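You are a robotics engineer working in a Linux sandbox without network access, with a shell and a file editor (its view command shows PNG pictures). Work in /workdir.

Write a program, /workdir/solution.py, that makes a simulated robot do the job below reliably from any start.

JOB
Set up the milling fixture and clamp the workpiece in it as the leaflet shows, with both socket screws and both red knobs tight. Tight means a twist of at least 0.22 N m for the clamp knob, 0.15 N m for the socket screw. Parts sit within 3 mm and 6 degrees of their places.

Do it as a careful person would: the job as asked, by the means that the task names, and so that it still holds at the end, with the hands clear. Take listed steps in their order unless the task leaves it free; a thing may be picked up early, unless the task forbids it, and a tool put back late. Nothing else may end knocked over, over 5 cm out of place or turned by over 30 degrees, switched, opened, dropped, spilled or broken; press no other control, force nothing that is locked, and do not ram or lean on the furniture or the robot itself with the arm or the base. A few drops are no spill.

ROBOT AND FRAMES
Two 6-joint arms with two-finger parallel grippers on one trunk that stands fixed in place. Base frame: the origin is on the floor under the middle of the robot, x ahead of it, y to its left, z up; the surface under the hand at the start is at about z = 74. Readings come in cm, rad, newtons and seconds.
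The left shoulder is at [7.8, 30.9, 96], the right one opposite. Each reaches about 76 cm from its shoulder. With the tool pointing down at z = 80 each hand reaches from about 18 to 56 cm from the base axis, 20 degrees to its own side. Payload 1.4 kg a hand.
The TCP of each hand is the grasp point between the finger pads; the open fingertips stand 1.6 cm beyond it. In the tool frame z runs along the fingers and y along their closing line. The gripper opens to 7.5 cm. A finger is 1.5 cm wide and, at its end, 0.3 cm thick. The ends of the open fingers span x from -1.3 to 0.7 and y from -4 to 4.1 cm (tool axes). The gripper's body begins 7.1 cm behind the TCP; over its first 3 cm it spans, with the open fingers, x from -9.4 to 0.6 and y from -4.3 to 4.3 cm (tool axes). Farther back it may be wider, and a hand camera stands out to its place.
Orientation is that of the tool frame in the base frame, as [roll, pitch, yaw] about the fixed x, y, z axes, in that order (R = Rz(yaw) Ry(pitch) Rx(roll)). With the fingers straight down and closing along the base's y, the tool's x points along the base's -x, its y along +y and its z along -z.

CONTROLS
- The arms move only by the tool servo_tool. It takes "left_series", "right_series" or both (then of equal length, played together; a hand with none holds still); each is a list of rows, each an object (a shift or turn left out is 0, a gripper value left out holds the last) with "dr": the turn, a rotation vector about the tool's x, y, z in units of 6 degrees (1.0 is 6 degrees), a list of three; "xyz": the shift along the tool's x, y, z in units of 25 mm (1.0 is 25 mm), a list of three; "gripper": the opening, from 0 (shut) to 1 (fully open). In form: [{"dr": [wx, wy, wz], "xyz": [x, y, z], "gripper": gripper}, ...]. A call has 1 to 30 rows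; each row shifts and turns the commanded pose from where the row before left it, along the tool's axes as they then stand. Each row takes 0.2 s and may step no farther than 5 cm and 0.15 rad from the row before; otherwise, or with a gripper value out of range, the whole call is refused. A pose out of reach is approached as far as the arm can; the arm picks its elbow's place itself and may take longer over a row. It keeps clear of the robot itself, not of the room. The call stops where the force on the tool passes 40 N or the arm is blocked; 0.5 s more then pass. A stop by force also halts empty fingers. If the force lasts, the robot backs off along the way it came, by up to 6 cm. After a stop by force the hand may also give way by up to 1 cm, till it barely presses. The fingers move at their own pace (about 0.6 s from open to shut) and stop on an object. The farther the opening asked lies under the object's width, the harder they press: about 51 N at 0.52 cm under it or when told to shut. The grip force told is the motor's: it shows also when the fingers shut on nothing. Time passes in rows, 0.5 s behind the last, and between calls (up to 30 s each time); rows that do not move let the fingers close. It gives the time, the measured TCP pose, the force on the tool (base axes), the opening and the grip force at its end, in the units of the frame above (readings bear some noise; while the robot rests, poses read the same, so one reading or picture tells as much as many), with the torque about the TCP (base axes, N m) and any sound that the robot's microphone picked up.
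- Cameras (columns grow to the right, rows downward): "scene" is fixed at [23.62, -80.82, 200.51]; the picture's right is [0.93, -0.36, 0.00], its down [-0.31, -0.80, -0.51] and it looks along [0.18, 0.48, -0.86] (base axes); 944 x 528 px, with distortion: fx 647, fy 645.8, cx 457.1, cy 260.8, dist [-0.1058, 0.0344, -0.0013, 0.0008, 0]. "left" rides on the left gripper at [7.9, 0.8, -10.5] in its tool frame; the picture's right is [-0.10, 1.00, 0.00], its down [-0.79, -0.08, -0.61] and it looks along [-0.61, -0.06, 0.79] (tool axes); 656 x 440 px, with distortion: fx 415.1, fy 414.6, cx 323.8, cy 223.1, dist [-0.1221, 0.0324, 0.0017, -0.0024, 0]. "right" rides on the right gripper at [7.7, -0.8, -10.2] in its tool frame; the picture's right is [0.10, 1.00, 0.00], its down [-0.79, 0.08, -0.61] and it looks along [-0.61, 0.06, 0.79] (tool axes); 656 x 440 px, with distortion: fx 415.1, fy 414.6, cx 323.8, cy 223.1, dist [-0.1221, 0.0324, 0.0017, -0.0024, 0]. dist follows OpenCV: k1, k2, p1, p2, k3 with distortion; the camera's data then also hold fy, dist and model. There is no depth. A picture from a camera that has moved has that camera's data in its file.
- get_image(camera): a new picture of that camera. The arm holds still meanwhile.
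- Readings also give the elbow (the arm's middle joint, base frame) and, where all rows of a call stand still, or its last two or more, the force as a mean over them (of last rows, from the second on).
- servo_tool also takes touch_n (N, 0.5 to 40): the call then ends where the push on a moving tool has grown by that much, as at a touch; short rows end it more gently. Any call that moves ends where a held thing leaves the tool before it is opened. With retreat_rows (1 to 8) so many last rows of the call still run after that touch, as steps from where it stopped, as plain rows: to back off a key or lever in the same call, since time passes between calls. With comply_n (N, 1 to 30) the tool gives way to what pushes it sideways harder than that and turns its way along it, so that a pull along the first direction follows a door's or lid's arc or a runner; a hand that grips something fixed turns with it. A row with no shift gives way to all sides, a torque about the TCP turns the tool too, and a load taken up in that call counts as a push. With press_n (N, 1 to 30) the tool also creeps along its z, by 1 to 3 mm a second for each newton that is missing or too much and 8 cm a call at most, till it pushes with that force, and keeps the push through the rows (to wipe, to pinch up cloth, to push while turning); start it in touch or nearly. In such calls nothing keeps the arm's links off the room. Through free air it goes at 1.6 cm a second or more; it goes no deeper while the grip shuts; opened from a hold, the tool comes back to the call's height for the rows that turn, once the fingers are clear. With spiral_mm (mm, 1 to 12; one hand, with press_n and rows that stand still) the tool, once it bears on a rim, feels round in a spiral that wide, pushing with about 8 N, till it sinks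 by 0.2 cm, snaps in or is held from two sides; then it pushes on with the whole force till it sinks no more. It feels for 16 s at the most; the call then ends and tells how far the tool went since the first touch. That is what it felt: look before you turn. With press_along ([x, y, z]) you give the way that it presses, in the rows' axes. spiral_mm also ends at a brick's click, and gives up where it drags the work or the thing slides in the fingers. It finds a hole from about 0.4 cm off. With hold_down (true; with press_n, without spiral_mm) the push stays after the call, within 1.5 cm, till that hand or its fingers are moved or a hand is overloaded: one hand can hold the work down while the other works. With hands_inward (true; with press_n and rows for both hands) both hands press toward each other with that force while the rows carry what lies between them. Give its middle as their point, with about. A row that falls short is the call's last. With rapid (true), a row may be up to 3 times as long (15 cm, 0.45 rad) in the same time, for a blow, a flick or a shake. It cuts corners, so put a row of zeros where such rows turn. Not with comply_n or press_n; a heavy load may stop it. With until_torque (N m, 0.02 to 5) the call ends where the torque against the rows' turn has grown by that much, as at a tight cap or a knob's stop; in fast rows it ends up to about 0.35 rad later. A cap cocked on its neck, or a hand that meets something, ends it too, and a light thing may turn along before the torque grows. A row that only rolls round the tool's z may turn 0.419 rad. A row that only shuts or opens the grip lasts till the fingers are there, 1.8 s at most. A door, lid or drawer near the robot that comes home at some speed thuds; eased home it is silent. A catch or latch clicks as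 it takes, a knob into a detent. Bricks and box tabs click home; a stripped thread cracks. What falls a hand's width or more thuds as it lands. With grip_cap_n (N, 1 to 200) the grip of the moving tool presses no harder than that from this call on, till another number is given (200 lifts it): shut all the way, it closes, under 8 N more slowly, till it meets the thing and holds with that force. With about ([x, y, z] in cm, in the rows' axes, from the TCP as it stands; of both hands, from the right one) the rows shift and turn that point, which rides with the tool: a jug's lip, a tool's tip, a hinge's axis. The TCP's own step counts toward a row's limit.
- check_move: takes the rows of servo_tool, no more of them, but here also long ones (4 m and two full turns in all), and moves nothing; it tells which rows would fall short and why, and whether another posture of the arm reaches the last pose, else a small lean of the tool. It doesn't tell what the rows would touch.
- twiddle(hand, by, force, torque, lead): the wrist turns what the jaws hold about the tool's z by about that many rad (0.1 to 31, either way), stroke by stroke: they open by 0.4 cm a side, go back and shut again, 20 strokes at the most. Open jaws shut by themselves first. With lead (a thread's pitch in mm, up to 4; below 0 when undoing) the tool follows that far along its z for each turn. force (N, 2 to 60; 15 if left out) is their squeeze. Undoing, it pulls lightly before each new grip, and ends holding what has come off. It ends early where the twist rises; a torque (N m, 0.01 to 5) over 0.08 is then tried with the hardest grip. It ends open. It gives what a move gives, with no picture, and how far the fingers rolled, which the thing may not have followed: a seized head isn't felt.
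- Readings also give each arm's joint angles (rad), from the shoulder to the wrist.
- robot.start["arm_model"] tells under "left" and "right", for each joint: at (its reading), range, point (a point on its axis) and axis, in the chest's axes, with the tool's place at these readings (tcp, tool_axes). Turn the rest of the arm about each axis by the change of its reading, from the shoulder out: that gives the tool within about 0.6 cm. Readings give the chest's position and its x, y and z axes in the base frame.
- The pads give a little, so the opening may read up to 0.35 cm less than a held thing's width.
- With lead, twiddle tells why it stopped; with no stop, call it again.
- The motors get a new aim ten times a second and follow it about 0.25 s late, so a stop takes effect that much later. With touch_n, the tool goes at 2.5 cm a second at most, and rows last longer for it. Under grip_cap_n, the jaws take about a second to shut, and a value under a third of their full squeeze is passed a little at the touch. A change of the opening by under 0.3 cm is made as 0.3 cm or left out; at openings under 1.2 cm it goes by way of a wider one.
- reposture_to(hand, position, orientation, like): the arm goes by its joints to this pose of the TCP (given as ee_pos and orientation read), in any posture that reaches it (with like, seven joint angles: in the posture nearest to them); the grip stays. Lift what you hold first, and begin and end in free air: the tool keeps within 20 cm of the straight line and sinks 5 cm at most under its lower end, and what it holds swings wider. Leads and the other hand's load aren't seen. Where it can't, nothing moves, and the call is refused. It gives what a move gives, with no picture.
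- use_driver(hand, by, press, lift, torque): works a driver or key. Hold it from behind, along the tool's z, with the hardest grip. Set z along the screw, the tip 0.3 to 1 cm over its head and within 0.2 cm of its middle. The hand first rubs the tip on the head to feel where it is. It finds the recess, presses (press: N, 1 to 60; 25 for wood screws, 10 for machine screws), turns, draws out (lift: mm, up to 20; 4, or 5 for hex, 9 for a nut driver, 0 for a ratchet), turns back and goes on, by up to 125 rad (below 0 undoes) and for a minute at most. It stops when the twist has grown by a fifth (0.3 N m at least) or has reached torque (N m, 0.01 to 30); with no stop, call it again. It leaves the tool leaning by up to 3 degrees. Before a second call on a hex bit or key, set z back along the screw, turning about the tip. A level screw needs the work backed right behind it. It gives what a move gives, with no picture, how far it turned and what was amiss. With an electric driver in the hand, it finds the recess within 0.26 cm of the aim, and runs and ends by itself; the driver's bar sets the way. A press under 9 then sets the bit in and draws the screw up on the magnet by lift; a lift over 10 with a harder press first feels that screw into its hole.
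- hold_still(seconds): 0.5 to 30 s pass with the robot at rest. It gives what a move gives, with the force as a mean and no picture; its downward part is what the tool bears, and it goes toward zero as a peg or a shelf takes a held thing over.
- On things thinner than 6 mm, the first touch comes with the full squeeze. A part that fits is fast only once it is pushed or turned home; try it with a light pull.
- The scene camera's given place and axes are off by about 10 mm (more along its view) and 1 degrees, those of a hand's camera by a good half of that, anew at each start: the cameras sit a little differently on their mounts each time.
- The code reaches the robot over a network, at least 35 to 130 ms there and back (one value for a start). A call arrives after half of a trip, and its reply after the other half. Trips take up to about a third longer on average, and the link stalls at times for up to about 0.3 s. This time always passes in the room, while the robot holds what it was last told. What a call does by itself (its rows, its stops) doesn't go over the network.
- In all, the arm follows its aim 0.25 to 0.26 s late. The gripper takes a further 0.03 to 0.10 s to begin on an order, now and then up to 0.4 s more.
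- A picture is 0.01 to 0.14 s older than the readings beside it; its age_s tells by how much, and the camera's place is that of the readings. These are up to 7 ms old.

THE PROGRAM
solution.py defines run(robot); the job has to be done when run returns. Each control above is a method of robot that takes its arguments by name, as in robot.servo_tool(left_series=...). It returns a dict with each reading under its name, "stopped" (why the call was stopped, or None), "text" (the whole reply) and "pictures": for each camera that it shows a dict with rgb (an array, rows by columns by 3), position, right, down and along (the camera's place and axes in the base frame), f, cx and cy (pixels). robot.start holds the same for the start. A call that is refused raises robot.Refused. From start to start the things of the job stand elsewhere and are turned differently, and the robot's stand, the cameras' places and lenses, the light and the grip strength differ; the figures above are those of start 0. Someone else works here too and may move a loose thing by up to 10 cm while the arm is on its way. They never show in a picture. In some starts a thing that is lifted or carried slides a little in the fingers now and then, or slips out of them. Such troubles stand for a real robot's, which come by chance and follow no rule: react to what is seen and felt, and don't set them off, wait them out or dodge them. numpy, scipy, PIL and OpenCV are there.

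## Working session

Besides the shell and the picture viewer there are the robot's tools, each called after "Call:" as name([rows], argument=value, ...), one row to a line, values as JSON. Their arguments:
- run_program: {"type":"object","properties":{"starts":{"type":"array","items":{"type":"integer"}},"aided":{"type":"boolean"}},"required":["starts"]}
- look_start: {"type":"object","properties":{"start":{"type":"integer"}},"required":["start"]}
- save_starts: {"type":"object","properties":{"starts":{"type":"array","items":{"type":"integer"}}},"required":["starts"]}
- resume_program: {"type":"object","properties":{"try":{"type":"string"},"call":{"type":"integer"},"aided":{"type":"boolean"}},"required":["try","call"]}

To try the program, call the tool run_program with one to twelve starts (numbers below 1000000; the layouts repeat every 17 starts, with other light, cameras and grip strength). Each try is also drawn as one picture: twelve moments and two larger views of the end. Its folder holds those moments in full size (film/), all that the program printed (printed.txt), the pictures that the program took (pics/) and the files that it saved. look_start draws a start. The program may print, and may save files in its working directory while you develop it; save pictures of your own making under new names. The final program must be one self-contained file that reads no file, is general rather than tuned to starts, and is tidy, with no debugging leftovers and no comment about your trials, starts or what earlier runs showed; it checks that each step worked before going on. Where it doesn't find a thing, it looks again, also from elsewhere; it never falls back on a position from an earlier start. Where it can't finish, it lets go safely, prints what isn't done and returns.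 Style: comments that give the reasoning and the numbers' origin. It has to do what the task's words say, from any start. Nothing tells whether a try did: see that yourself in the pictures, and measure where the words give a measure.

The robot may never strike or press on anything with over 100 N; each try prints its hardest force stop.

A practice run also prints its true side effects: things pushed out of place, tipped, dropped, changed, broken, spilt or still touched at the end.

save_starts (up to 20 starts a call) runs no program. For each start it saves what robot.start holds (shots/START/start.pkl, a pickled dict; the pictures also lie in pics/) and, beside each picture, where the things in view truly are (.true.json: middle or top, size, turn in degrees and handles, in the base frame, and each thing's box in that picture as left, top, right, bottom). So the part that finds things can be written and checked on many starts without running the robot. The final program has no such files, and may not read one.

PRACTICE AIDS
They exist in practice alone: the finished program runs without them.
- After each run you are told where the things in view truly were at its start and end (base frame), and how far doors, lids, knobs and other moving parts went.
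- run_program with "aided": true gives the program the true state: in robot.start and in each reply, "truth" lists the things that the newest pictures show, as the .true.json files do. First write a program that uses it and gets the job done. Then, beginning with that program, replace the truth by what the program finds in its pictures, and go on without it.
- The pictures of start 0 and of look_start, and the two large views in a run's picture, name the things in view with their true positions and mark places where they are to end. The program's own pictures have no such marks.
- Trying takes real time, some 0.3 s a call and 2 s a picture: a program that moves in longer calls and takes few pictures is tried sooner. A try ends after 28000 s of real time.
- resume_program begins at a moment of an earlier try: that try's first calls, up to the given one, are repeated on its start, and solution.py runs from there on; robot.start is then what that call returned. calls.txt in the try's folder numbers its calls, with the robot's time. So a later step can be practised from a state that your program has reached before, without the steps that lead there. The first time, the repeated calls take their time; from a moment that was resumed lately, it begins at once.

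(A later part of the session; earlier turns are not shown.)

```bash
cd /workdir; cat dev/src/55_fit* dev/src/60_find*
```

```text
# --------------------------------------------------------------------------- fitting a shape to pictures

def shown_edges(picture, thing, others=()):
    """The thing's edges that a picture should show: points, pixels, normals and lengths (px)."""
    camera = picture.camera
    edges = thing.shape.outline(apply(inv(thing.T), [camera[:3, 3]])[0])
    X, seen = apply(thing.T, edges[:, :3]), inv(camera) @ thing.T
    at = picture.pixels(apply(seen, edges[:, :3]))
    step = picture.pixels(apply(seen, edges[:, :3] + edges[:, 3:6])) - at
    shown = sample(picture.open, at, cv2.INTER_NEAREST) > 0
    for other in others:
        shown &= ~other.hides(camera[:3, 3], X)
    return X[shown], at[shown], unit(step[shown])[:, ::-1] * [-1, 1], norm(step[shown])


def in_front(picture, thing, others):
    """Those of the other things that may hide some of a thing."""
    sight = np.linspace(thing.middle, picture.camera[:3, 3], 25)
    return [other for other in others if other is not thing and other.distance(sight).min() < thing.shape.radius + .5]


def hidden(picture, z, things):
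    """The pixels at which one of the things stands before the height z."""
    mask = picture.covered(things) > 0
    X = picture.on_level(np.argwhere(mask)[:, ::-1], z)
    mask[mask] = np.any([thing.hides(picture.camera[:3, 3], X) for thing in things], 0)
    return mask


def edge_field(image, table):
    """Two layers: the edges' doubled direction, at full length where they are clear."""
    dx, dy = (cv2.Sobel(image, cv2.CV_32F, *order, scale=1 / 8) for order in ((1, 0), (0, 1)))
    xx, yy, xy = (dx * dx).sum(2), (dy * dy).sum(2), (dx * dy).sum(2)
    return (np.dstack([xx - yy, 2 * xy]) / (xx + yy + (.045 * table.mean()) ** 2)[..., None]).astype(np.float32)


def doubled(normals):
    return np.stack([normals[..., 0] ** 2 - normals[..., 1] ** 2, 2 * normals[..., 0] * normals[..., 1]], -1)


def features(patch, colour):
    """Three layers: the edge field and the colour's mask."""
    table = patch.view.arm.table
    inner = cv2.erode(patch.open.view(np.uint8), np.ones((3, 3), np.uint8))
    # Shadows pass for black too, so that colour counts the more the darker it is.
    worth = np.clip(1.6 - 3.5 * (patch.image / table).mean(2), 0, 1) if colour == "black" else 1.
    layers = np.dstack([edge_field(cv2.GaussianBlur(patch.image, (0, 0), .7), table),
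                        np.where(coloured(patch.image, table, colour), worth, -1)])
    return (layers * inner[..., None]).astype(np.float32)


def likeness(patch, layers, thing, reach, others, clear):
    """How well the picture fits the thing (1 at best), for each shift of up to `reach` pixels."""
    _, at, normals, length = shown_edges(patch, thing, others)
    template = np.zeros_like(layers)
    column, row = np.round(at).astype(int).T
    np.add.at(template[..., :2], (row, column), doubled(normals) * length[:, None] * .5 / (length.sum() + 10))
    seen = inv(patch.camera) @ thing.T
    own = patch.paint([apply(seen, piece.points) for piece in thing.shape.pieces if piece.colour == thing.shape.colour])
    whole = patch.covered([thing])
    around = cv2.dilate(own, np.ones((7, 7), np.uint8)) > cv2.dilate(own, np.ones((3, 3), np.uint8))
    inside = own > patch.paint([apply(seen, [x, y, thing.shape.height] + r * circle(12)) for x, y, r in thing.shape.holes])
    for mask, sign in ((inside & clear, 1), (around & clear & (whole == 0), -1)):
        template[..., 2] += mask * (sign * .25 / (mask.sum() + 5))
    return cv2.matchTemplate(layers, np.ascontiguousarray(template[reach:-reach, reach:-reach]), cv2.TM_CCORR)


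def best_match(views, shape, poses, reach, others=(), plane=np.eye(3), slop=.25):
    """Which of the poses, shifted by up to `reach` cm in a plane, fits the views best.

    The poses lie near one another. The views may disagree by `slop` cm. Gives the score and the thing.
    """
    step = shape.radius / 16
    things = [Thing(shape, T) for T in poses]
    frame = pose(np.mean([thing.middle for thing in things], 0), plane)
    pixels, spread = int(reach / step) + 1, np.ones((2 * int(slop / step + .5) + 1,) * 2, np.uint8)
    scores = 0
    for view in views:
        steepness = max(unit(view.camera[:3, 3] - frame[:3, 3]) @ plane[:, 2], .5)
        patch = Patch(view, frame, reach + 1.3 * shape.radius / steepness, step)
        layers, hiding = features(patch, shape.colour), in_front(view, things[0], others)
        clear = ~hidden(patch, apply(poses[0], shape.points)[:, 2].max() - .4, hiding)
        maps = [likeness(patch, layers, thing, pixels, hiding, clear) for thing in things]
        scores = scores + np.array([.9 * cv2.dilate(m, spread) + .1 * cv2.GaussianBlur(m, (0, 0), 2) for m in maps])
    which, row, column = np.unravel_index(scores.argmax(), scores.shape)
    return scores.max() / len(views), Thing(shape, shifted(poses[which], plane @ [column - pixels, pixels - row, 0] * step))


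def facing(view, place):
    """Axes whose z points from a place to the camera."""
    z = unit(view.camera[:3, 3] - place)
    x = unit(np.cross(z, view.camera[:3, 1]))
    return np.c_[x, np.cross(z, x), z]


def fit_edges(picture, thing, freedom, reaches, others=()):
    """Move a thing until its edges lie on those in a picture.

    The columns of `freedom` (6 x n) are the nudges about its middle that it is likely to need.
    Gives the share of its edges that agree.
    """
    start, pivot, amounts = thing.T, thing.middle, np.zeros(freedom.shape[1])
    camera = picture.camera
    for reach in reaches:
        X, at, normals, length = shown_edges(picture, thing, others)
        if len(X) < 8:
            return 0
        offset, height = find_edges(picture.image, at, normals, np.zeros((len(X), 3)), reach)
        weight = np.minimum(length / 6, 1) * np.clip(height / 10 - .4, 0, 1) / (1 + (offset * 2 / reach) ** 2) ** 2 * 9 / reach ** 2
        J = edge_rows(picture, camera, X, normals, thing.middle) @ freedom
        amounts = amounts + np.linalg.solve(J.T * weight @ J + np.eye(len(amounts)), J.T @ (weight * offset) - amounts)
        nudge = freedom @ amounts
        thing.T = shifted(about(pivot, rot(nudge[3:])) @ start, nudge[:3])
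    return length @ ((abs(offset) < .9) & (height > 7)) / length.sum()


def refine(view, thing, freedom, others=()):
    """Fit a thing that `best_match` has placed; gives the share of its edges that agree."""
    coarse = max(thing.shape.radius / 8 * view.focal[0] / norm(view.camera[:3, 3] - thing.middle), 5)
    return fit_edges(view, thing, freedom, np.r_[np.geomspace(coarse, 2, 10).round(), 2, 2], in_front(view, thing, others))


def register(view, marks, others, near, plate=True):
    """Mend a close view's pose on the plate and on `marks`, things whose places are exact.

    Edges count the more the closer they are to the point `near`. Each view starts from the
    calibration alone, or errors along the line of sight would add up.
    """
    former, view.mend = view.mend, np.eye(4)
    camera = view.camera
    eye = camera[:3, 3]
    edges = [(PLATE_EDGES, None)] * plate
    for mark in marks:
        own = mark.shape.outline(apply(inv(mark.T), [eye])[0])
        edges.append((np.c_[apply(mark.T, own[:, :3]), unit(own[:, 3:6]) @ mark.T[:3, :3].T, 0 * own[:, :3]], mark))
    edges = np.vstack([own[~np.any([other.hides(eye, own[:, :3] + slack) for other in (*marks, *others)
                                    if other is not mark for slack in .12 * circle(4)], axis=0)] for own, mark in edges])
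    edges = edges[view.shows(edges[:, :3]) & (edges[:, 2] > -.05)]
    # First the shift across the line of sight is searched for, as the calibration may be 5 mm off here.
    X, steps = apply(inv(camera), edges[:, :3]), np.arange(-.6, .61, .04)
    normals = unit(view.project(edges[:, :3] + .01 * edges[:, 3:6]) - view.pixels(X))[:, ::-1] * [-1, 1]
    shifts = corners(steps, steps, [0]) @ (camera[:3, :3].T @ facing(view, near)).T
    field = cv2.GaussianBlur(edge_field(view.image, view.arm.table) * view.open[..., None], (0, 0), 1)
    weight = 1 / (1 + (norm(edges[:, :3] - near) / 8) ** 2)
    score = (sample(field, view.pixels(X - shifts[:, None])) * doubled(normals)).sum(2) @ weight
    shift = shifts[(score * (1 - .3 * norm(shifts) ** 2)).argmax()]
    camera, information, good, share = fit_camera(view, camera @ pose(shift), edges, (4, 4, 3, 3, 2, 2), .12)
    view.mend = camera @ inv(view.camera) if good > 25 and share > .3 else former
    view.arm.shift = near - apply(inv(view.mend), [near])[0]
    return good, share


ON_TABLE = np.diag([.6, .6, .15, .02, .02, .12])        # how far a resting thing's fit may yet move


def recognise(view, thing, reach, heights, others):
    """The best fits of a thing: about as it is thought to lie, and in each way that it can lie within `reach` cm.

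    Gives (quality, thing) pairs, best first; the quality is the mean of the match and of the
    share of edges that agree.
    """
    shape, plane, fits = thing.shape, facing(view, thing.middle), []
    lifts = [z - apply(thing.T, shape.points)[:, 2].min() for z in heights]
    searches = [([shifted(thing.T, EZ * next((lift for lift in lifts if abs(lift) < .5), 0))], .5)]
    searches += [([shape.resting(R, level(thing.middle[:2], z)) for R in shape.attitudes(rests=[rest])], reach)
                 for rest, z in itertools.product(shape.rests, heights)]
    for poses, reach in searches:
        score, seen = best_match([view], shape, poses, reach, others, plane, 0)
        # It was shifted across the line of sight; along that line it gets back to its height.
        sight = seen.middle - view.camera[:3, 3]
        seen.T = shifted(seen.T, sight * np.clip((poses[0][2, 3] - seen.T[2, 3]) / min(sight[2], -1), -.3, .3))
        if score > .2:
            turns = rad([-10, -5, 0, 5, 10] if shape.folds or abs(seen.T[2, 2]) < .9 else [0])
            score, seen = best_match([view], shape, [about(seen.middle, R) @ seen.T for R in turn(2, turns)], .3, others, plane, 0)
            score += refine(view, seen, ON_TABLE, others)
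            sight, rise = seen.middle - view.camera[:3, 3], seen.T[2, 3] - poses[0][2, 3]
            seen.T = shifted(seen.T, sight * (np.clip(rise, -.25, .25) - rise) / min(sight[2], -5))
        # Most things stand. A screw seen from above looks much the same at any height, but nothing is inside another thing.
        buried = any((other.distance(apply(seen.T, shape.skin)) < -.4).mean() > .3 for other in others if fits)
        stays = not fits and thing.middle[2] > 0
        # Straight from above, a glaring face may pass for the other end.
        flips = plane[2, 2] > .93 and seen.T[2, 2] * thing.T[2, 2] < -.9
        fits.append((score / 2 - .04 * (shape is not SCREW and seen.T[2, 2] < .9) - .2 * (buried or flips) + .06 * stays, seen))
    return sorted(fits, key=lambda fit: -fit[0])


def fit_in_hand(view, shape, grasp, others=()):
    """Where a part sits between the fingers; the pads leave it only their own plane to move in.

    Gives the share of its edges that agree, and its pose in the tool frame.
    """
    tool = view.tool
    whole, shown = (shown_edges(view, Thing(shape, tool @ grasp), things)[3].sum() for things in ((), others))
    if shown < .4 * whole:      # a few edges fit anywhere
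        return 0, grasp
    x, y, z = tool[:3, :3].T
    pivot = tool[:3, 3] + z
    across = np.cross(y, unit(pivot - view.camera[:3, 3]))
    field = cv2.GaussianBlur(edge_field(view.image, view.arm.table) * view.open[..., None], (0, 0), 1)
    freedom = np.zeros((6, 5))
    freedom[:3, :3], freedom[3:, 3], freedom[3:, 4] = np.c_[.15 * x, .03 * y, .15 * z], .05 * y, .005 * z
    steps, fits = np.arange(-.8, .81, .04), []
    for angle in rad(np.arange(-30, 31, 5)):
        thing = Thing(shape, about(pivot, rot(y * angle)) @ tool @ grasp)
        X, _, normals, length = shown_edges(view, thing, others)
        found = (sample(field, view.project(X + steps[:, None, None] * across)) * doubled(normals)).sum(2)
        score = found @ length / (length.sum() + 10) * (1 - .4 * abs(steps))
        thing.T = shifted(thing.T, steps[score.argmax()] * across)
        fits.append((score.max() * (1 - .5 * abs(angle)), angle, thing))
    rated = []
    for _, angle, thing in sorted(fits, key=lambda fit: -fit[0] - (abs(fit[1]) < .01))[:4]:
        share = fit_edges(view, thing, freedom, (5, 4, 4, 3, 3, 2, 2, 2), others)
        change = gap(thing.T, tool @ grasp)
        # Parts seldom tip in the fingers, and seen end on they fit at any angle.
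        doubt = .15 * (norm(change[3:]) > .07) + .3 * norm(change[3:]) + .05 * norm(change[:3])
        rated.append((share - doubt, share, inv(tool) @ thing.T))
    return max(rated, key=lambda fit: fit[0])[1:]


# --------------------------------------------------------------------------- finding things on the table

TABLE_MIDDLE, TABLE_HALF = np.array([8., 0]), np.array([27.5, 65])      # the part of it that the arms reach
EXPECTED = {PLUG_BLOCK: 1, KEY_BLOCK: 1, KEY: 1, KNOB: 2, POST: 2, BLOCK: 1, PIN: 2, WASHER: 2,
            STRAP: 2, BUTTON: 2, SCREW: 2, WORKPIECE: 1, BALL: 1}


def table_colour(views):
    """The commonest colour where the table must be, beside the plate."""
    spots = corners(np.arange(-15, 20, 1.), np.r_[-60:-18, 18:60], [TABLE])
    return np.median(np.vstack([sample(view.image, view.project(spots[view.shows(spots)])) for view in views]), axis=0)


def find_leaflet(views):
    """The leaflet's foot is a straight line with bare table before it and none behind."""
    frame = pose([32, 0, TABLE])
    patches = [Patch(view, frame, (24, 55), .5) for view in views]
    seen = sum(patch.open for patch in patches)
    bare = sum(patch.open & coloured(patch.image, patch.view.arm.table, "table") for patch in patches)
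    table = np.where(seen > 0, np.where(bare > .3 * seen, 1, -1), 0).astype(np.float32)
    behind, before = corners((.5, 2, 4, 6), np.arange(-20, 21), [0]), corners((-.7, -1.5, -3), np.arange(-20, 21), [0])
    beside = corners((0, 1, 2, 3), (-24, -23, -22, 22, 23, 24), [0])
    T = pose(corners(np.arange(16, 44, .5), np.arange(-24, 25, 1.5), [TABLE])[:, None], turn(2, rad(np.arange(-40, 41, 2))))
    pixel = lambda X: (X - frame[:3, 3])[..., :2] * [2, -2] + (patches[0].size - 1) / 2
    value = lambda X: sum(sample(table, pixel(T[..., :3, :] @ [*point, 1])) for point in X)
    score = value(before) + value(beside) - value(behind)
    return Thing(LEAFLET, T[np.unravel_index(score.argmax(), score.shape)])


def unexplained(view, colour, known):
    """The pixels of a colour, and those that no known thing accounts for.

    A dropped part may lie on one of the large things, and shows there unless it has their colour.
    """
    mask = coloured(view.image, view.arm.table, colour) & view.open
    bases = [thing for thing in known if thing.shape in (PLATE, WORKPIECE, PLUG_BLOCK, KEY_BLOCK) and colour not in ("steel", "wood")]
    for base in bases:
        if colour == "black" and (under := (view.covered([base]) > 0) & view.open).any():
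            light = view.image.mean(2)
            mask &= (view.covered([base], 4) == 0) | (light < .5 * np.median(light[under]))
    rings = [Thing(RING, pose(level(hole))) for hole in HOLES]
    clear = view.covered([thing for thing in known if thing not in bases] + rings, 4) == 0
    mask = cv2.morphologyEx((mask & clear).view(np.uint8), cv2.MORPH_OPEN, np.ones((3, 3), np.uint8))
    return cv2.dilate(mask, np.ones((5, 5), np.uint8)), clear


def candidates(views, colour, known, middle, half, heights):
    """Places where most views show the colour and no known thing accounts for it; largest first."""
    loose = [unexplained(view, colour, known) for view in views]
    found = []
    for z in heights:
        votes = voters = 0
        for view, (mask, clear) in zip(views, loose):
            patch = Patch(view, pose(level(middle, z)), half, .25)
            patch.fine = 1
            weight = patch.open * patch.redrawn(clear) / norm(view.camera[:3, 3] - patch.on_level(
                np.dstack(np.meshgrid(*map(np.arange, patch.size))), z)) ** 2
            votes, voters = votes + weight * patch.redrawn(mask), voters + weight
        _, _, stats, middles = cv2.connectedComponentsWithStats((votes > .6 * voters + 1e-4).view(np.uint8))
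        found += [(area / 16, patch.place(*at)) for area, at in zip(stats[1:, 4], middles[1:]) if area > 5]
    kept = []
    for area, place in sorted(found, key=lambda x: -x[0]):
        if all(norm((place - other)[:2]) > 1 + .4 * np.sqrt(size) for size, other in kept):
            kept.append((area, place))
    return kept


def best_views(views, place, radius, known, count=3):
    """The nearest views that show all round a place."""
    X = place + np.vstack([radius * circle(8), radius / 2 * circle(4), [[0, 0, 0], EZ]])
    rated = []
    for view in views:
        eye = view.camera[:3, 3]
        shown = view.shows(X)
        if shown.mean() > .4 and unit(eye - place)[2] > .4:
            for thing in known:
                shown &= ~thing.hides(eye, X) | (thing.distance(X) < 0)
            rated.append((shown.mean() ** 4 / norm(eye - place), view))
    rated.sort(key=lambda x: -x[0])
    return [view for rating, view in rated[:count] if rating > .3 * rated[0][0]]


def support(place, known):
    """The heights at which something over a place may rest."""
    heights = {TABLE}
    for thing in known:
        for piece in thing.shape.pieces:
            if not piece.turned and thing.T[2, 2] > .99 and thing.shape is not LEAFLET:
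                top = thing.T[2, 3] + piece.points[:, 2].max()
                if piece.distance(apply(inv(thing.T), [np.r_[place[:2], top - .1]]))[0] < .9:
                    heights.add(round(top, 1))
    return sorted(heights)


def identify(views, shapes, place, area, known):
    """The best fit of each shape, on each support, that could be what is seen at a place; the best one first."""
    fits = []
    for shape in shapes:
        own = best_views(views, place, shape.radius * .8, known)
        if own and .025 < area / shape.radius ** 2 < 8:
            for z in [TABLE + .5] if shape is KEY else support(place, known) if shape.radius < 6 else [TABLE]:
                poses = [shape.resting(R, level(place[:2], z)) for R in shape.attitudes()]
                fits.append(best_match(own, shape, poses, .6 + .5 * shape.radius, known))
    return sorted(fits, key=lambda fit: -fit[0])


def overlap(a, b):
    """Whether two things would take up much the same room."""
    return (b.distance(.7 * apply(a.T, a.shape.skin) + .3 * a.middle) < .1).mean() > .45


def survey(views, known, middle, half, ghosts=()):
    """The things that are still missing, as far as the views show them in a part of the table.

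    The large and the bright are taken first, and explain their pixels. `ghosts` are earlier
    finds that a close look didn't bear out; the same one isn't believed a third time.
    """
    missing = {shape: count - sum(thing.shape is shape for thing in known) for shape, count in EXPECTED.items()}
    known, found = list(known), []
    for colour in ("wood", "red", "blue", "yellow", "black", "steel"):
        shapes = [shape for shape in EXPECTED if shape.colour == colour and missing[shape] > 0]
        heights = (TABLE + .6, TABLE + 1.9, TABLE + 3) + (TABLE + 9.6,) * (KEY in shapes)
        for area, place in candidates(views, colour, known, middle, half, heights) if shapes else ():
            if all(thing.distance(place[None])[0] > .2 for _, thing in found):
                fits = identify(views, [shape for shape in shapes if (shape is KEY) == (place[2] > 5)], place, area, known)
                fits = [(score, thing) for score, thing in fits if score > (.33 if colour == "steel" else .4)
                        and not any(overlap(thing, other) for other in known)
                        and sum(ghost.shape is thing.shape and overlap(thing, ghost) for ghost in ghosts) < 2]
                if fits:
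                    found.append(fits[0])
                    known.append(fits[0][1])
    found.sort(key=lambda fit: -fit[0])
    LOG('survey', ' '.join(f'{t.shape.name[-5:]}:{x:.2f}' + (str(t.middle[:2].round(1)) if len(found) < 5 or x < .45 else '') for x, t in found))
    return [thing for shape, count in missing.items() for thing in [thing for _, thing in found if thing.shape is shape][:count]]
```

```bash
cd /workdir; cat dev/src/70_plan* dev/src/72_grips* dev/src/75_cell*
```

```text
# --------------------------------------------------------------------------- keeping clear

def arm_balls(arm, q, hand):
    """Middles and radii of balls that fill the hand and the arm, for joint angles q (n x 6)."""
    joints = apply(arm.stand, arm.chain.joints(q))
    share = np.array([0, .25, .5, .75, 1])[:, None]
    forearm = joints[:, 1:2] * (1 - share) + joints[:, 2:3] * share
    return (np.concatenate([apply(arm.tool(q), hand[:, :3]), forearm], 1),
            np.r_[hand[:, 3], [5.] * len(share)])


def clearance(X, radii, things, floor=TABLE, enough=3.):
    """The least room (cm, up to `enough`) that each set of balls X (n x m x 3) has."""
    room = np.minimum((X[..., 2] - radii).min(1) - floor, enough)
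    reach = radii + enough
    low, high = (X - reach[:, None]).min((0, 1)), (X + reach[:, None]).max((0, 1))
    under = X[..., 2] - reach
    for thing in things:
        points = apply(thing.T, thing.shape.points)
        a, b = points.min(0), points.max(0)
        if (a < high).all() and (b > low).all():
            i, j = np.nonzero((under < b[2]) & (abs(X[..., 0] - (a[0] + b[0]) / 2) < reach + (b[0] - a[0]) / 2)
                              & (abs(X[..., 1] - (a[1] + b[1]) / 2) < reach + (b[1] - a[1]) / 2))
            np.minimum.at(room, i, thing.distance(X[i, j]) - radii[j])
    return room


def route(arm, start, goal, room_at, margin=1.5):
    """Joint angles from start to goal: up, across no higher than need be, and down; or None.

    `room_at(q)` gives the clearance. Near the two ends the way may be as tight as they are.
    """
    span = max(abs(goal - start).max() / .1, norm(arm.tool(goal)[:3, 3] - arm.tool(start)[:3, 3]) / 1.5)
    share = np.linspace(0, 1, int(span) + 2)
    level_way = start + share[:, None] * (goal - start)
    ends = room_at(level_way[[0, -1]]) - .1
    needed = np.minimum(margin, np.minimum(ends[0] + .4 * share * span, ends[1] + .4 * (1 - share) * span))
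    rises = np.r_[np.arange(-9, 12, 1.5), 12:31:3]
    grid = arm.chain.raised(level_way[:, None], rises)
    free = room_at(grid.reshape(-1, 6)).reshape(grid.shape[:2]) >= needed[:, None]
    free &= (arm.slack(grid) > .03) | (rises >= 0)
    # The cheapest chain of free cells; within a column it may climb while the cells are free.
    cost, came = np.where(rises == 0, 0, np.inf), []
    for column in free:
        stretch = np.where(column, np.cumsum(~column), np.nan)
        total = np.where(stretch[:, None] == stretch, cost + .3 * abs(rises[:, None] - rises), np.inf)
        cost = total.min(1) + .5 * rises
        came.append(total.argmin(1))
    chain = [list(rises).index(0)]
    if np.isinf(cost[chain[0]]):
        return None
    for before in came[::-1]:
        chain.insert(0, before[chain[0]])
    height = arm.tool(level_way)[:, 2, 3]
    z = height + np.maximum(rises[chain[:-1]], rises[chain[1:]])
    z = np.minimum(np.maximum.accumulate(z), np.maximum.accumulate(z[::-1])[::-1])     # no dips
    way = arm.chain.raised(level_way, z - height)
    up, down = (arm.chain.raised(level_way[k], np.linspace(0, z[k] - height[k], int((z[k] - height[k]) / 1.5) + 2))
                for k in (0, -1))
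    if ((room_at(way) < needed - .3).any() or arm.slack(way).min() < min(arm.slack(level_way).min(), .02) - .005
            or any(room_at(leg).min() < min(end, margin) - .15 for leg, end in zip((up, down), ends))):
        return None
    return np.vstack([up[1:], thinned(way), down[::-1][1:]])


def thinned(path, tolerance=.006):
    """The path without the points that lie about on the way between their neighbours."""
    if len(path) < 3:
        return path[1:]
    off = abs(path - np.linspace(path[0], path[-1], len(path))).max(1)
    worst = off.argmax()
    if off[worst] < tolerance:
        return path[-1:]
    return np.vstack([thinned(path[:worst + 1], tolerance), thinned(path[worst:], tolerance)])


# --------------------------------------------------------------------------- ways to hold a part

class Grips:
    """Ways to pinch a shape across one width: tool poses in the shape's frame, and their costs.

    The pads close along the y axis of `frame` and touch the shape within the ranges `x` and
    `z` there. The wider the touch is spread, the better the grip resists twisting.
    """

    def __init__(self, shape, width, x, z, frame=np.eye(4), extra=0):
        self.shape, self.width = shape, width
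        touch = corners(np.linspace(*x, int((x[1] - x[0]) / .2) + 1), [0], np.linspace(*z, 13))
        anchors = corners(np.linspace(*x, int((x[1] - x[0]) / 1.6) // 2 * 2 + 3)[1:-1], [0], [max(np.mean(z), z[1] - .8)])
        steepest = 180 if len(shape.rests) > 1 and shape.folds in (0, 6) else 66
        R = turn(1, rad(np.arange(-steepest, min(steepest + 1, 180), 6.))) @ DOWN
        if shape.folds == 1 or width == shape.height:       # no twin has the camera on the other side
            R = np.concatenate([R, turn(2, np.pi) @ R])
        # The anchor lies on the finger's last 1.3 cm.
        spots = corners((-.5, -.25, 0, .25, .5) if x[1] - x[0] < 1 else (-.4, 0, .4), [0], (1.45, 1.3, 1.1, .9, .6, .3))
        poses = (pose(anchors[:, None, None], R[:, None]) @ pose(-spots)).reshape(-1, 4, 4)
        on = apply(inv(poses), touch)
        inside = np.min([1.6 - on[..., 2], on[..., 2] + 1, FINGER_EDGE - on[..., 0], (on[..., 0] - on[..., 2] + 2.3) * .7], 0)
        weight = np.clip(inside / .3, 0, 1) + 1e-6
        middle = weight @ touch / weight.sum(1)[:, None]
        spread = np.sqrt((weight * norm(touch - middle[:, None]) ** 2).sum(1) / weight.sum(1))
        hanging = abs(middle[:, 0])
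        cost = extra + (.5 + (.03 + shape.grams / 1500) * hanging) / (spread + .05) + 1 - np.minimum(weight.sum(1) / 12, 1)
        good = (spread > .09) & (weight.sum(1) > 3)
        self.poses, self.costs = frame @ poses[good], cost[good]


ASKEW = .45                 # rad by which the pads may meet a round part askew; shutting, they square it up
ACROSS = turn(2, np.pi / 2)
ALL_GRIPS = [*(Grips(shape, 1.6, (0, 0), (1.2, 2.4)) for shape in (BUTTON, PIN, BALL)),
             Grips(POST, 1.6, (0, 0), (1.2, 4.2)), Grips(PIN, 1, (0, 0), (2.4, 3.4), extra=2),
             Grips(SCREW, 1.3, (0, 0), (2.2, 3)), Grips(WASHER, 2.2, (0, 0), (0, .8)),
             Grips(KNOB, 3.2, (-.8, .8), (1.2, 2.2)), Grips(STRAP, 2.4, (-4.1, 3.1), (0, 1.2)),
             Grips(BLOCK, 2.4, (-3, 3), (0, 1.6)), Grips(BLOCK, 6, (-1.2, 1.2), (0, 1.6), pose(R=ACROSS)),
             Grips(WORKPIECE, 5.6, (-5.6, 5.6), (0, 1.8)),
             # What lies across the arm's way can be taken by its two ends.
             *(Grips(shape, shape.height, (-.2, .2), (-.25, .25), pose(shape.middle, shape.rests[1].T @ ACROSS), extra=1)
               for shape in (SCREW, BUTTON, PIN, POST, BALL))]
GRIPS = {shape: [grips for grips in ALL_GRIPS if grips.shape is shape] for shape in EXPECTED}


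def twins(shape, T):
    """The poses that look like T. For a round thing that lies, the two with its y axis level."""
    if shape.folds or abs(T[2, 2]) > .9:
        count = shape.folds or 24
        return T @ pose(R=turn(2, np.arange(count) * 2 * np.pi / count))
    return T @ pose(R=turn(2, np.arctan2(T[2, 1], T[2, 0]) + np.array([0, np.pi])))


def cramp(arm, tools, balls, things):
    """The cost of too little room. The fingertips may come close to what lies flat under them."""
    X, radii = arm_balls(arm, arm.angles(tools), balls)
    tips = np.r_[balls[:, 2] > .9, np.zeros(len(radii) - len(balls), bool)]
    body = clearance(X[:, ~tips], radii[~tips], things, TABLE, 1.)
    under = clearance(X[:, tips], radii[tips], things, TABLE, .4)
    beside = clearance(X[:, tips] + .3 * EZ, radii[tips], things, TABLE, .7)
    room = np.minimum(body + .15, beside + .3)
    return np.where((np.minimum(body, under) > .04) & (beside > .12), 1.5 * (1 / np.maximum(room, .1) - 1) + .05 / np.maximum(under, .04), np.inf)


def stances(arm, grips, T, gape, things, rises):
    """For each grip, the least cost of holding the part at T, and the twin of T that has it.

    The hand must have room there and `rises` over it, with the fingers up to `gape` wider
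    than the part. The cost is infinite where it hasn't, and grows near limits and obstacles.
    Without `things` only the table counts, which is much quicker.
    """
    copies = twins(grips.shape, T)
    tools = copies[:, None] @ grips.poses
    balls = hand_balls(min(grips.width + gape, FULL_OPENING), grips.width)
    upward = tools[:1 if abs(T[2, 2]) > .999 else None, :, 2]
    low = (upward[..., :3] @ balls[:, :3].T - balls[:, 3]).min(-1) + upward[..., 3] - TABLE
    cost = np.full(tools.shape[:2], np.inf)
    twin, grip = np.nonzero((abs(tools[..., 2, 1]) < ASKEW + .01) & (low > .04))
    slack = np.min([arm.slack(arm.angles(shifted(tools[twin, grip], rise * EZ))) for rise in rises], 0)
    cost[twin, grip] = np.where(slack > .04, .12 / np.maximum(slack, .04), np.inf)
    for failed in arm.failures:
        cost += 1.5 * (norm((tools - failed)[..., :3, :].reshape(*cost.shape, 12) * np.tile([1, 1, 1, .1], 3)) < .45)
    # From less than 28 degrees above, the camera tells distances poorly.
    cost += (np.maximum(.47 - tools[..., 2, :3] @ unit(arm.eye[:3, 3] - 1.3 * EZ), 0) / .2) ** 2
    if things is None:
        cost += .05 / np.clip(low, .04, .4)
        return cost.min(0), copies[cost.argmin(0)]
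    # Clearance takes the longest to work out: each grip's twins are tried best first, till one has room.
    best, chosen, every = np.full(cost.shape[1], np.inf), np.zeros(cost.shape[1], int), np.arange(cost.shape[1])
    for twin in cost.argsort(0):
        grip = np.nonzero(cost[twin, every] < best - .5)[0]
        if len(grip):
            twin = twin[grip]
            total = cost[twin, grip] + np.max([cramp(arm, shifted(tools[twin, grip], rise * EZ), balls, things)
                                               for rise in rises], 0)
            better = total < best[grip]
            best[grip[better]], chosen[grip[better]] = total[better], twin[better]
    return best, copies[chosen]


class Seat(Thing):
    """A part's place. Coming down, the part meets its guide at the height `entry` and is let go
    at `release`. A threaded one then rests at `start`, and is screwed down from there."""

    def __init__(self, shape, place, z, entry, start=None, release=None, yaw=0):
        super().__init__(shape, pose(level(place, z), turn(2, rad(yaw))))
        self.entry, self.start = entry, start or z
        self.release = release or self.start
        # What is set down is pressed a little; what falls the last bit may be held that much too low.
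        self.aim, self.lowest = (release, release - .4) if release else (self.start - .35, self.start)
        self.part, self.caught, self.turns = None, False, 0.

    def at(self, z):
        return shifted(self.T, EZ * (z - self.T[2, 3]))


def leaflet_steps():
    """The places, in the leaflet's order.

    The collars stand 1.2 cm high and carry the workpiece (1.8 cm), on which the straps
    (1.2 cm) and then the washers (0.8 cm) lie.
    """
    pegs = lambda shape, holes: [Seat(shape, hole, -1.2, 0) for hole in holes]
    return [[Seat(BLOCK, TAPPED_HOLES.mean(0), 0, 0, yaw=90)],
            [Seat(SCREW, hole, -.6, 1.6, start=-.1, release=.3) for hole in TAPPED_HOLES],
            pegs(PIN, PIN_HOLES) + pegs(BUTTON, BUTTON_HOLES),
            pegs(BALL, BALL_HOLES) + pegs(POST, POST_HOLES),
            [Seat(WORKPIECE, (0, 0), 1.2, 2.7, yaw=90)],
            [Seat(STRAP, stud, 3, STUD_TOP, yaw=-90 * np.sign(stud[1])) for stud in STUDS],
            [Seat(WASHER, stud, 4.2, STUD_TOP, release=4.7) for stud in STUDS],
            [Seat(KNOB, stud, 5, STUD_TOP, start=5.72) for stud in STUDS]]


# --------------------------------------------------------------------------- the two arms at the table

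FOLDED = -.1        # with the upper arm leaning farther back, the robot may find its own body in the way


class Cell:
    """The arms and what is known of their surroundings; moves them and takes pictures."""

    def __init__(self, robot):
        self.robot = robot
        self.random = np.random.default_rng(0)
        self.arms = [Arm(robot, side) for side in ("right", "left")]
        self.calibration = Calibration(self.arms)
        self.lens = {arm.side: View(arm, robot.start["pictures"][arm.side]) for arm in self.arms}
        self.plate = Thing(PLATE, pose())
        self.studs = [Thing(STUD, pose(level(place))) for place in STUDS]
        self.things = [self.plate, *self.studs]
        self.ghosts, self.slid_from, self.surveyed = [], [], False
        self.working = None                 # the arm that is out over the table

    def other(self, arm):
        return self.arms[arm is self.arms[0]]

    def obstacles(self, arm, without=()):
        things = self.things if self.surveyed else [Thing(UNSEEN, arm.stand)]
        return [Thing(TRUNK, arm.stand)] + [thing for thing in things if thing not in without and thing is not arm.held]

    def body(self, arm):
        """An arm as an obstacle for the other one."""
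        middles = np.linspace(*apply(arm.stand, arm.chain.joints(arm.q))[1:3], 4)
        pieces = [block("black", *zip(p - 5, p + 5)) for p in middles]
        return [Thing(Shape("arm", pieces), pose()), Thing(HAND, arm.tool())]

    def room(self, arm, q):
        """Clearance of the arm, with what it holds, at joint angles q (n x 6)."""
        balls = hand_balls(arm.opening)
        if arm.held:
            balls = np.vstack([balls, np.pad(apply(arm.grasp, arm.held.shape.skin), ((0, 0), (0, 1)))])
        return clearance(*arm_balls(arm, q, balls), self.obstacles(arm) + self.body(self.other(arm)))

    def way(self, arm, goal):
        """Joint angles that lead to the goal: straight over the things or, failing that, by some detour."""
        room_at = functools.partial(self.room, arm)
        if (way := route(arm, arm.goal, goal, room_at)) is not None:
            return way
        for _ in range(40):
            via = arm.chain.raised((arm.goal + goal) / 2 + self.random.normal(0, .35, 6), 8.)
            if arm.slack(via) > .1 and via[1] > FOLDED and room_at(via[None])[0] > 2:
                legs = [route(arm, *ends, room_at) for ends in ((arm.goal, via), (via, goal))]
                if all(leg is not None for leg in legs):
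                    return np.vstack(legs)
        raise NoWay("there is no free way for the arm")

    def travel(self, arm, goal):
        for _ in range(3):
            way = self.way(arm, goal)
            fading = np.exp(-norm(goal - arm.goal))     # what was learnt holds only near where it was
            arm.trim, arm.shift = arm.trim * fading, arm.shift * fading
            stopped = arm.follow(way)
            arm.resync()
            if not stopped:
                return
            LOG('TROUBLE travel stopped')
            arm.follow(arm.chain.raised(arm.goal, np.array([2., 4])))
            arm.resync()
        raise NoWay("the arm is stopped on its way")

    def park(self, arm):
        """Put the hand beside the robot, where it is in nobody's way."""
        heading = 1.15 * arm.out
        place = arm.chain.base + 27 * np.array([np.cos(heading), np.sin(heading), 0]) + 4 * EZ
        self.travel(arm, arm.chain.angles(pose(place, attitude(heading, 0))))

    def go(self, arm, goal):
        """Travel, after the other arm has made room."""
        if self.working is not arm:
            if self.working:
                self.park(self.working)
            self.working = arm
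        self.travel(arm, goal)

    def approach(self, arm, T):
        """Travel to just over a pose, since quick moves overshoot by a centimetre, and come down slowly."""
        self.go(arm, arm.chain.raised(arm.angles(T), 1.8))
        arm.slide(T)

    def viewpoints(self, arm, targets, distances, tilts, count=1500):
        """Random safe joint angles from which the camera faces one of the targets."""
        between = lambda low, high: self.random.uniform(low, high, count)
        target = targets[self.random.integers(len(targets), size=count)]
        outward = target - apply(arm.stand, [arm.chain.base])
        R = attitude(np.arctan2(outward[:, 1], outward[:, 0]) + between(-.9, .9), between(*tilts), between(-1.3, 1.3))
        # The fingers cover the picture's lower half, so the target is put into the upper one.
        sight = unit(np.c_[between(-.25, .25), between(-.35, -.05), np.ones(count)]) * between(*distances)[:, None]
        sight = apply(arm.eye, sight)
        q = arm.angles(pose(target - (R @ sight[..., None])[..., 0], R))
        q = q[(arm.slack(q) > .1) & (q[:, 1] > FOLDED)]
        things = self.obstacles(arm)
        return q[clearance(*arm_balls(arm, q, hand_balls(arm.opening)), things, TABLE + 5) > 2] if len(q) else q

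    def sees(self, arm, q, X):
        """Which points the camera would have in its picture, beside the fingers (n x m)."""
        lens = self.lens[arm.side]
        lens.opening = arm.opening
        return sample(lens.free(25), lens.pixels(apply(inv(arm.tool(q) @ arm.eye), X)), cv2.INTER_NEAREST) > 0

    def tour(self, arm, stops):
        """Take a picture at each of the joint angles, always going to the nearest next."""
        stops, views = list(stops), []
        while stops:
            with contextlib.suppress(NoWay):
                self.go(arm, stops.pop(int(np.argmin([abs(q - arm.goal).max() for q in stops]))))
                views.append(arm.look())
        return views

    def overview(self, arm, spots, times, distances):
        """Pictures that show each of the spots several times, as far as the arm can see them."""
        spots = spots[norm(spots - apply(arm.stand, [arm.chain.base])) < 84]
        if not len(spots):
            return []
        q = self.viewpoints(arm, spots, distances, (-.6, .3), 4000)
        sight = (arm.tool(q) @ arm.eye)[:, None, :3, 3] - spots
        shown = self.sees(arm, q, spots) & (norm(sight) < distances[1] + 10) & (unit(sight)[..., 2] > .6)
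        wanted, stops = np.full(len(spots), times), []
        while len(q) and (shown @ wanted).max() > min(5, len(spots) / 10):
            best = (shown @ wanted).argmax()
            stops.append(q[best])
            wanted = np.maximum(wanted - shown[best], 0)
            shown[abs(q - q[best]).max(1) < .25] = False
        return self.tour(arm, stops)

    def close_look(self, place, radius, elevation=1.4):
        """A picture of a place from nearby, from as nearly `elevation` rad over the horizon as can be."""
        X = place + np.vstack([radius * circle(8), [[0, 0, 0]]])
        options = []
        for arm in self.arms:
            q = self.viewpoints(arm, place[None], (14, 22), (-.8, .7), 3000)
            q = q[self.sees(arm, q, X).all(1)] if len(q) else q
            if len(q):
                sight = (arm.tool(q) @ arm.eye)[:, :3, 3] - place
                cost = (3 * abs(np.arcsin(unit(sight)[:, 2]) - elevation) + .1 * norm(sight) + .3 * abs(q - arm.goal).max(1)
                        - .1 * self.sees(arm, q, level(HOLES[norm(level(HOLES) - place) < 12])).sum(1) + 2 * (arm is not self.working))
                for k in cost.argsort()[:12]:
                    hidden = np.any([thing.hides(place + sight[k], X) & (thing.distance(X) > .3) for thing in self.things], 0)
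                    options.append((cost[k] + 3 * hidden.mean(), arm, q[k]))
        for _, arm, q in sorted(options, key=lambda option: option[0]):
            if views := self.tour(arm, [q]):
                return views[0]
        raise Trouble("a place can't be looked at")

    def learn_from(self, view):
        """Add a picture to the calibration, if the plate is found in it by its holes."""
        camera = match_holes(view)
        if camera is not None:
            camera, information, good, share = fit_camera(view, camera, PLATE_EDGES, (6, 6, 5, 4, 3, 3, 2, 2, 2), 1.8)
            if good > 90 and share > .55:
                self.calibration.add(view, camera, information)
                return True
        return False

    def calibrate(self, arm, wanted=12):
        """Look at the plate from postures as different as can be."""
        edges = PLATE_EDGES[::4, :3]
        for _ in range(3):
            known = [arm.true(links) for links, _, _ in self.calibration.sights[arm.side]]
            missing = max(wanted - len(known), 8 - sum(q[1:4].sum() < 3.1 for q in known))
            if missing <= 0:
                return
            q = self.viewpoints(arm, level(HOLES[2:6]), (20, 38), (-.2, .8), 5000)
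            q = q[self.sees(arm, q, edges).mean(1) > .7]
            stops = []
            for _ in range(missing):
                stops.append(q[norm(q[:, None] - np.array(known + stops + [arm.goal])).min(1).argmax()])
            for view in self.tour(arm, stops):
                self.learn_from(view)
            self.calibration.solve()
        if len(self.calibration.sights[arm.side]) < wanted // 2:
            raise Trouble("the plate can't be seen well enough")

    def get_bearings(self):
        """Take the overview and calibrate both arms; gives the overview's pictures."""
        for arm in sorted(self.arms, key=lambda arm: -arm.out * arm.tool()[1, 3]):
            arm.grip(FULL_OPENING)
            self.park(arm)
        views = []
        for arm in self.arms:
            half = apply(arm.stand, corners(np.arange(22, 82, 3), arm.out * np.arange(-6, 72, 3), [74]))
            own = self.overview(arm, half, 2, (28, 46))
            self.calibration.tips[arm.side] = fingertip_pixels(own)
            if not sum(self.learn_from(view) for view in own) + len(views):
                raise Trouble("the plate isn't found")
            self.calibration.solve()
            self.calibrate(arm)
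            arm.table = table_colour(own)
            views += own
        return views

    def search(self, middle, radius):
        """Look round a place for the things that are missing."""
        steps = np.arange(-radius, radius + 1, 2.5)
        spots = level(middle[:2], TABLE) + corners(steps, steps, [0])
        spots = spots[(norm(spots[:, :2] - middle[:2]) < radius + 1) & (abs(spots[:, :2] - TABLE_MIDDLE) < TABLE_HALF).all(1)]
        away = [norm(spots - apply(arm.stand, [arm.chain.base])) - 10 * (arm is self.working) for arm in self.arms]
        views = []
        for arm, own in sorted(zip(self.arms, (away[0] <= away[1], away[0] > away[1])), key=lambda x: x[0] is not self.working):
            if own.any():
                arm.grip(FULL_OPENING)
                views += self.overview(arm, spots[own], 3, (20, 34))
        low, high = spots.min(0)[:2] - 2, spots.max(0)[:2] + 2
        self.things += survey(views, self.things, (low + high) / 2, (high - low) / 2, self.ghosts)
        KEEP('search', (self, views, (low + high) / 2, (high - low) / 2))
```

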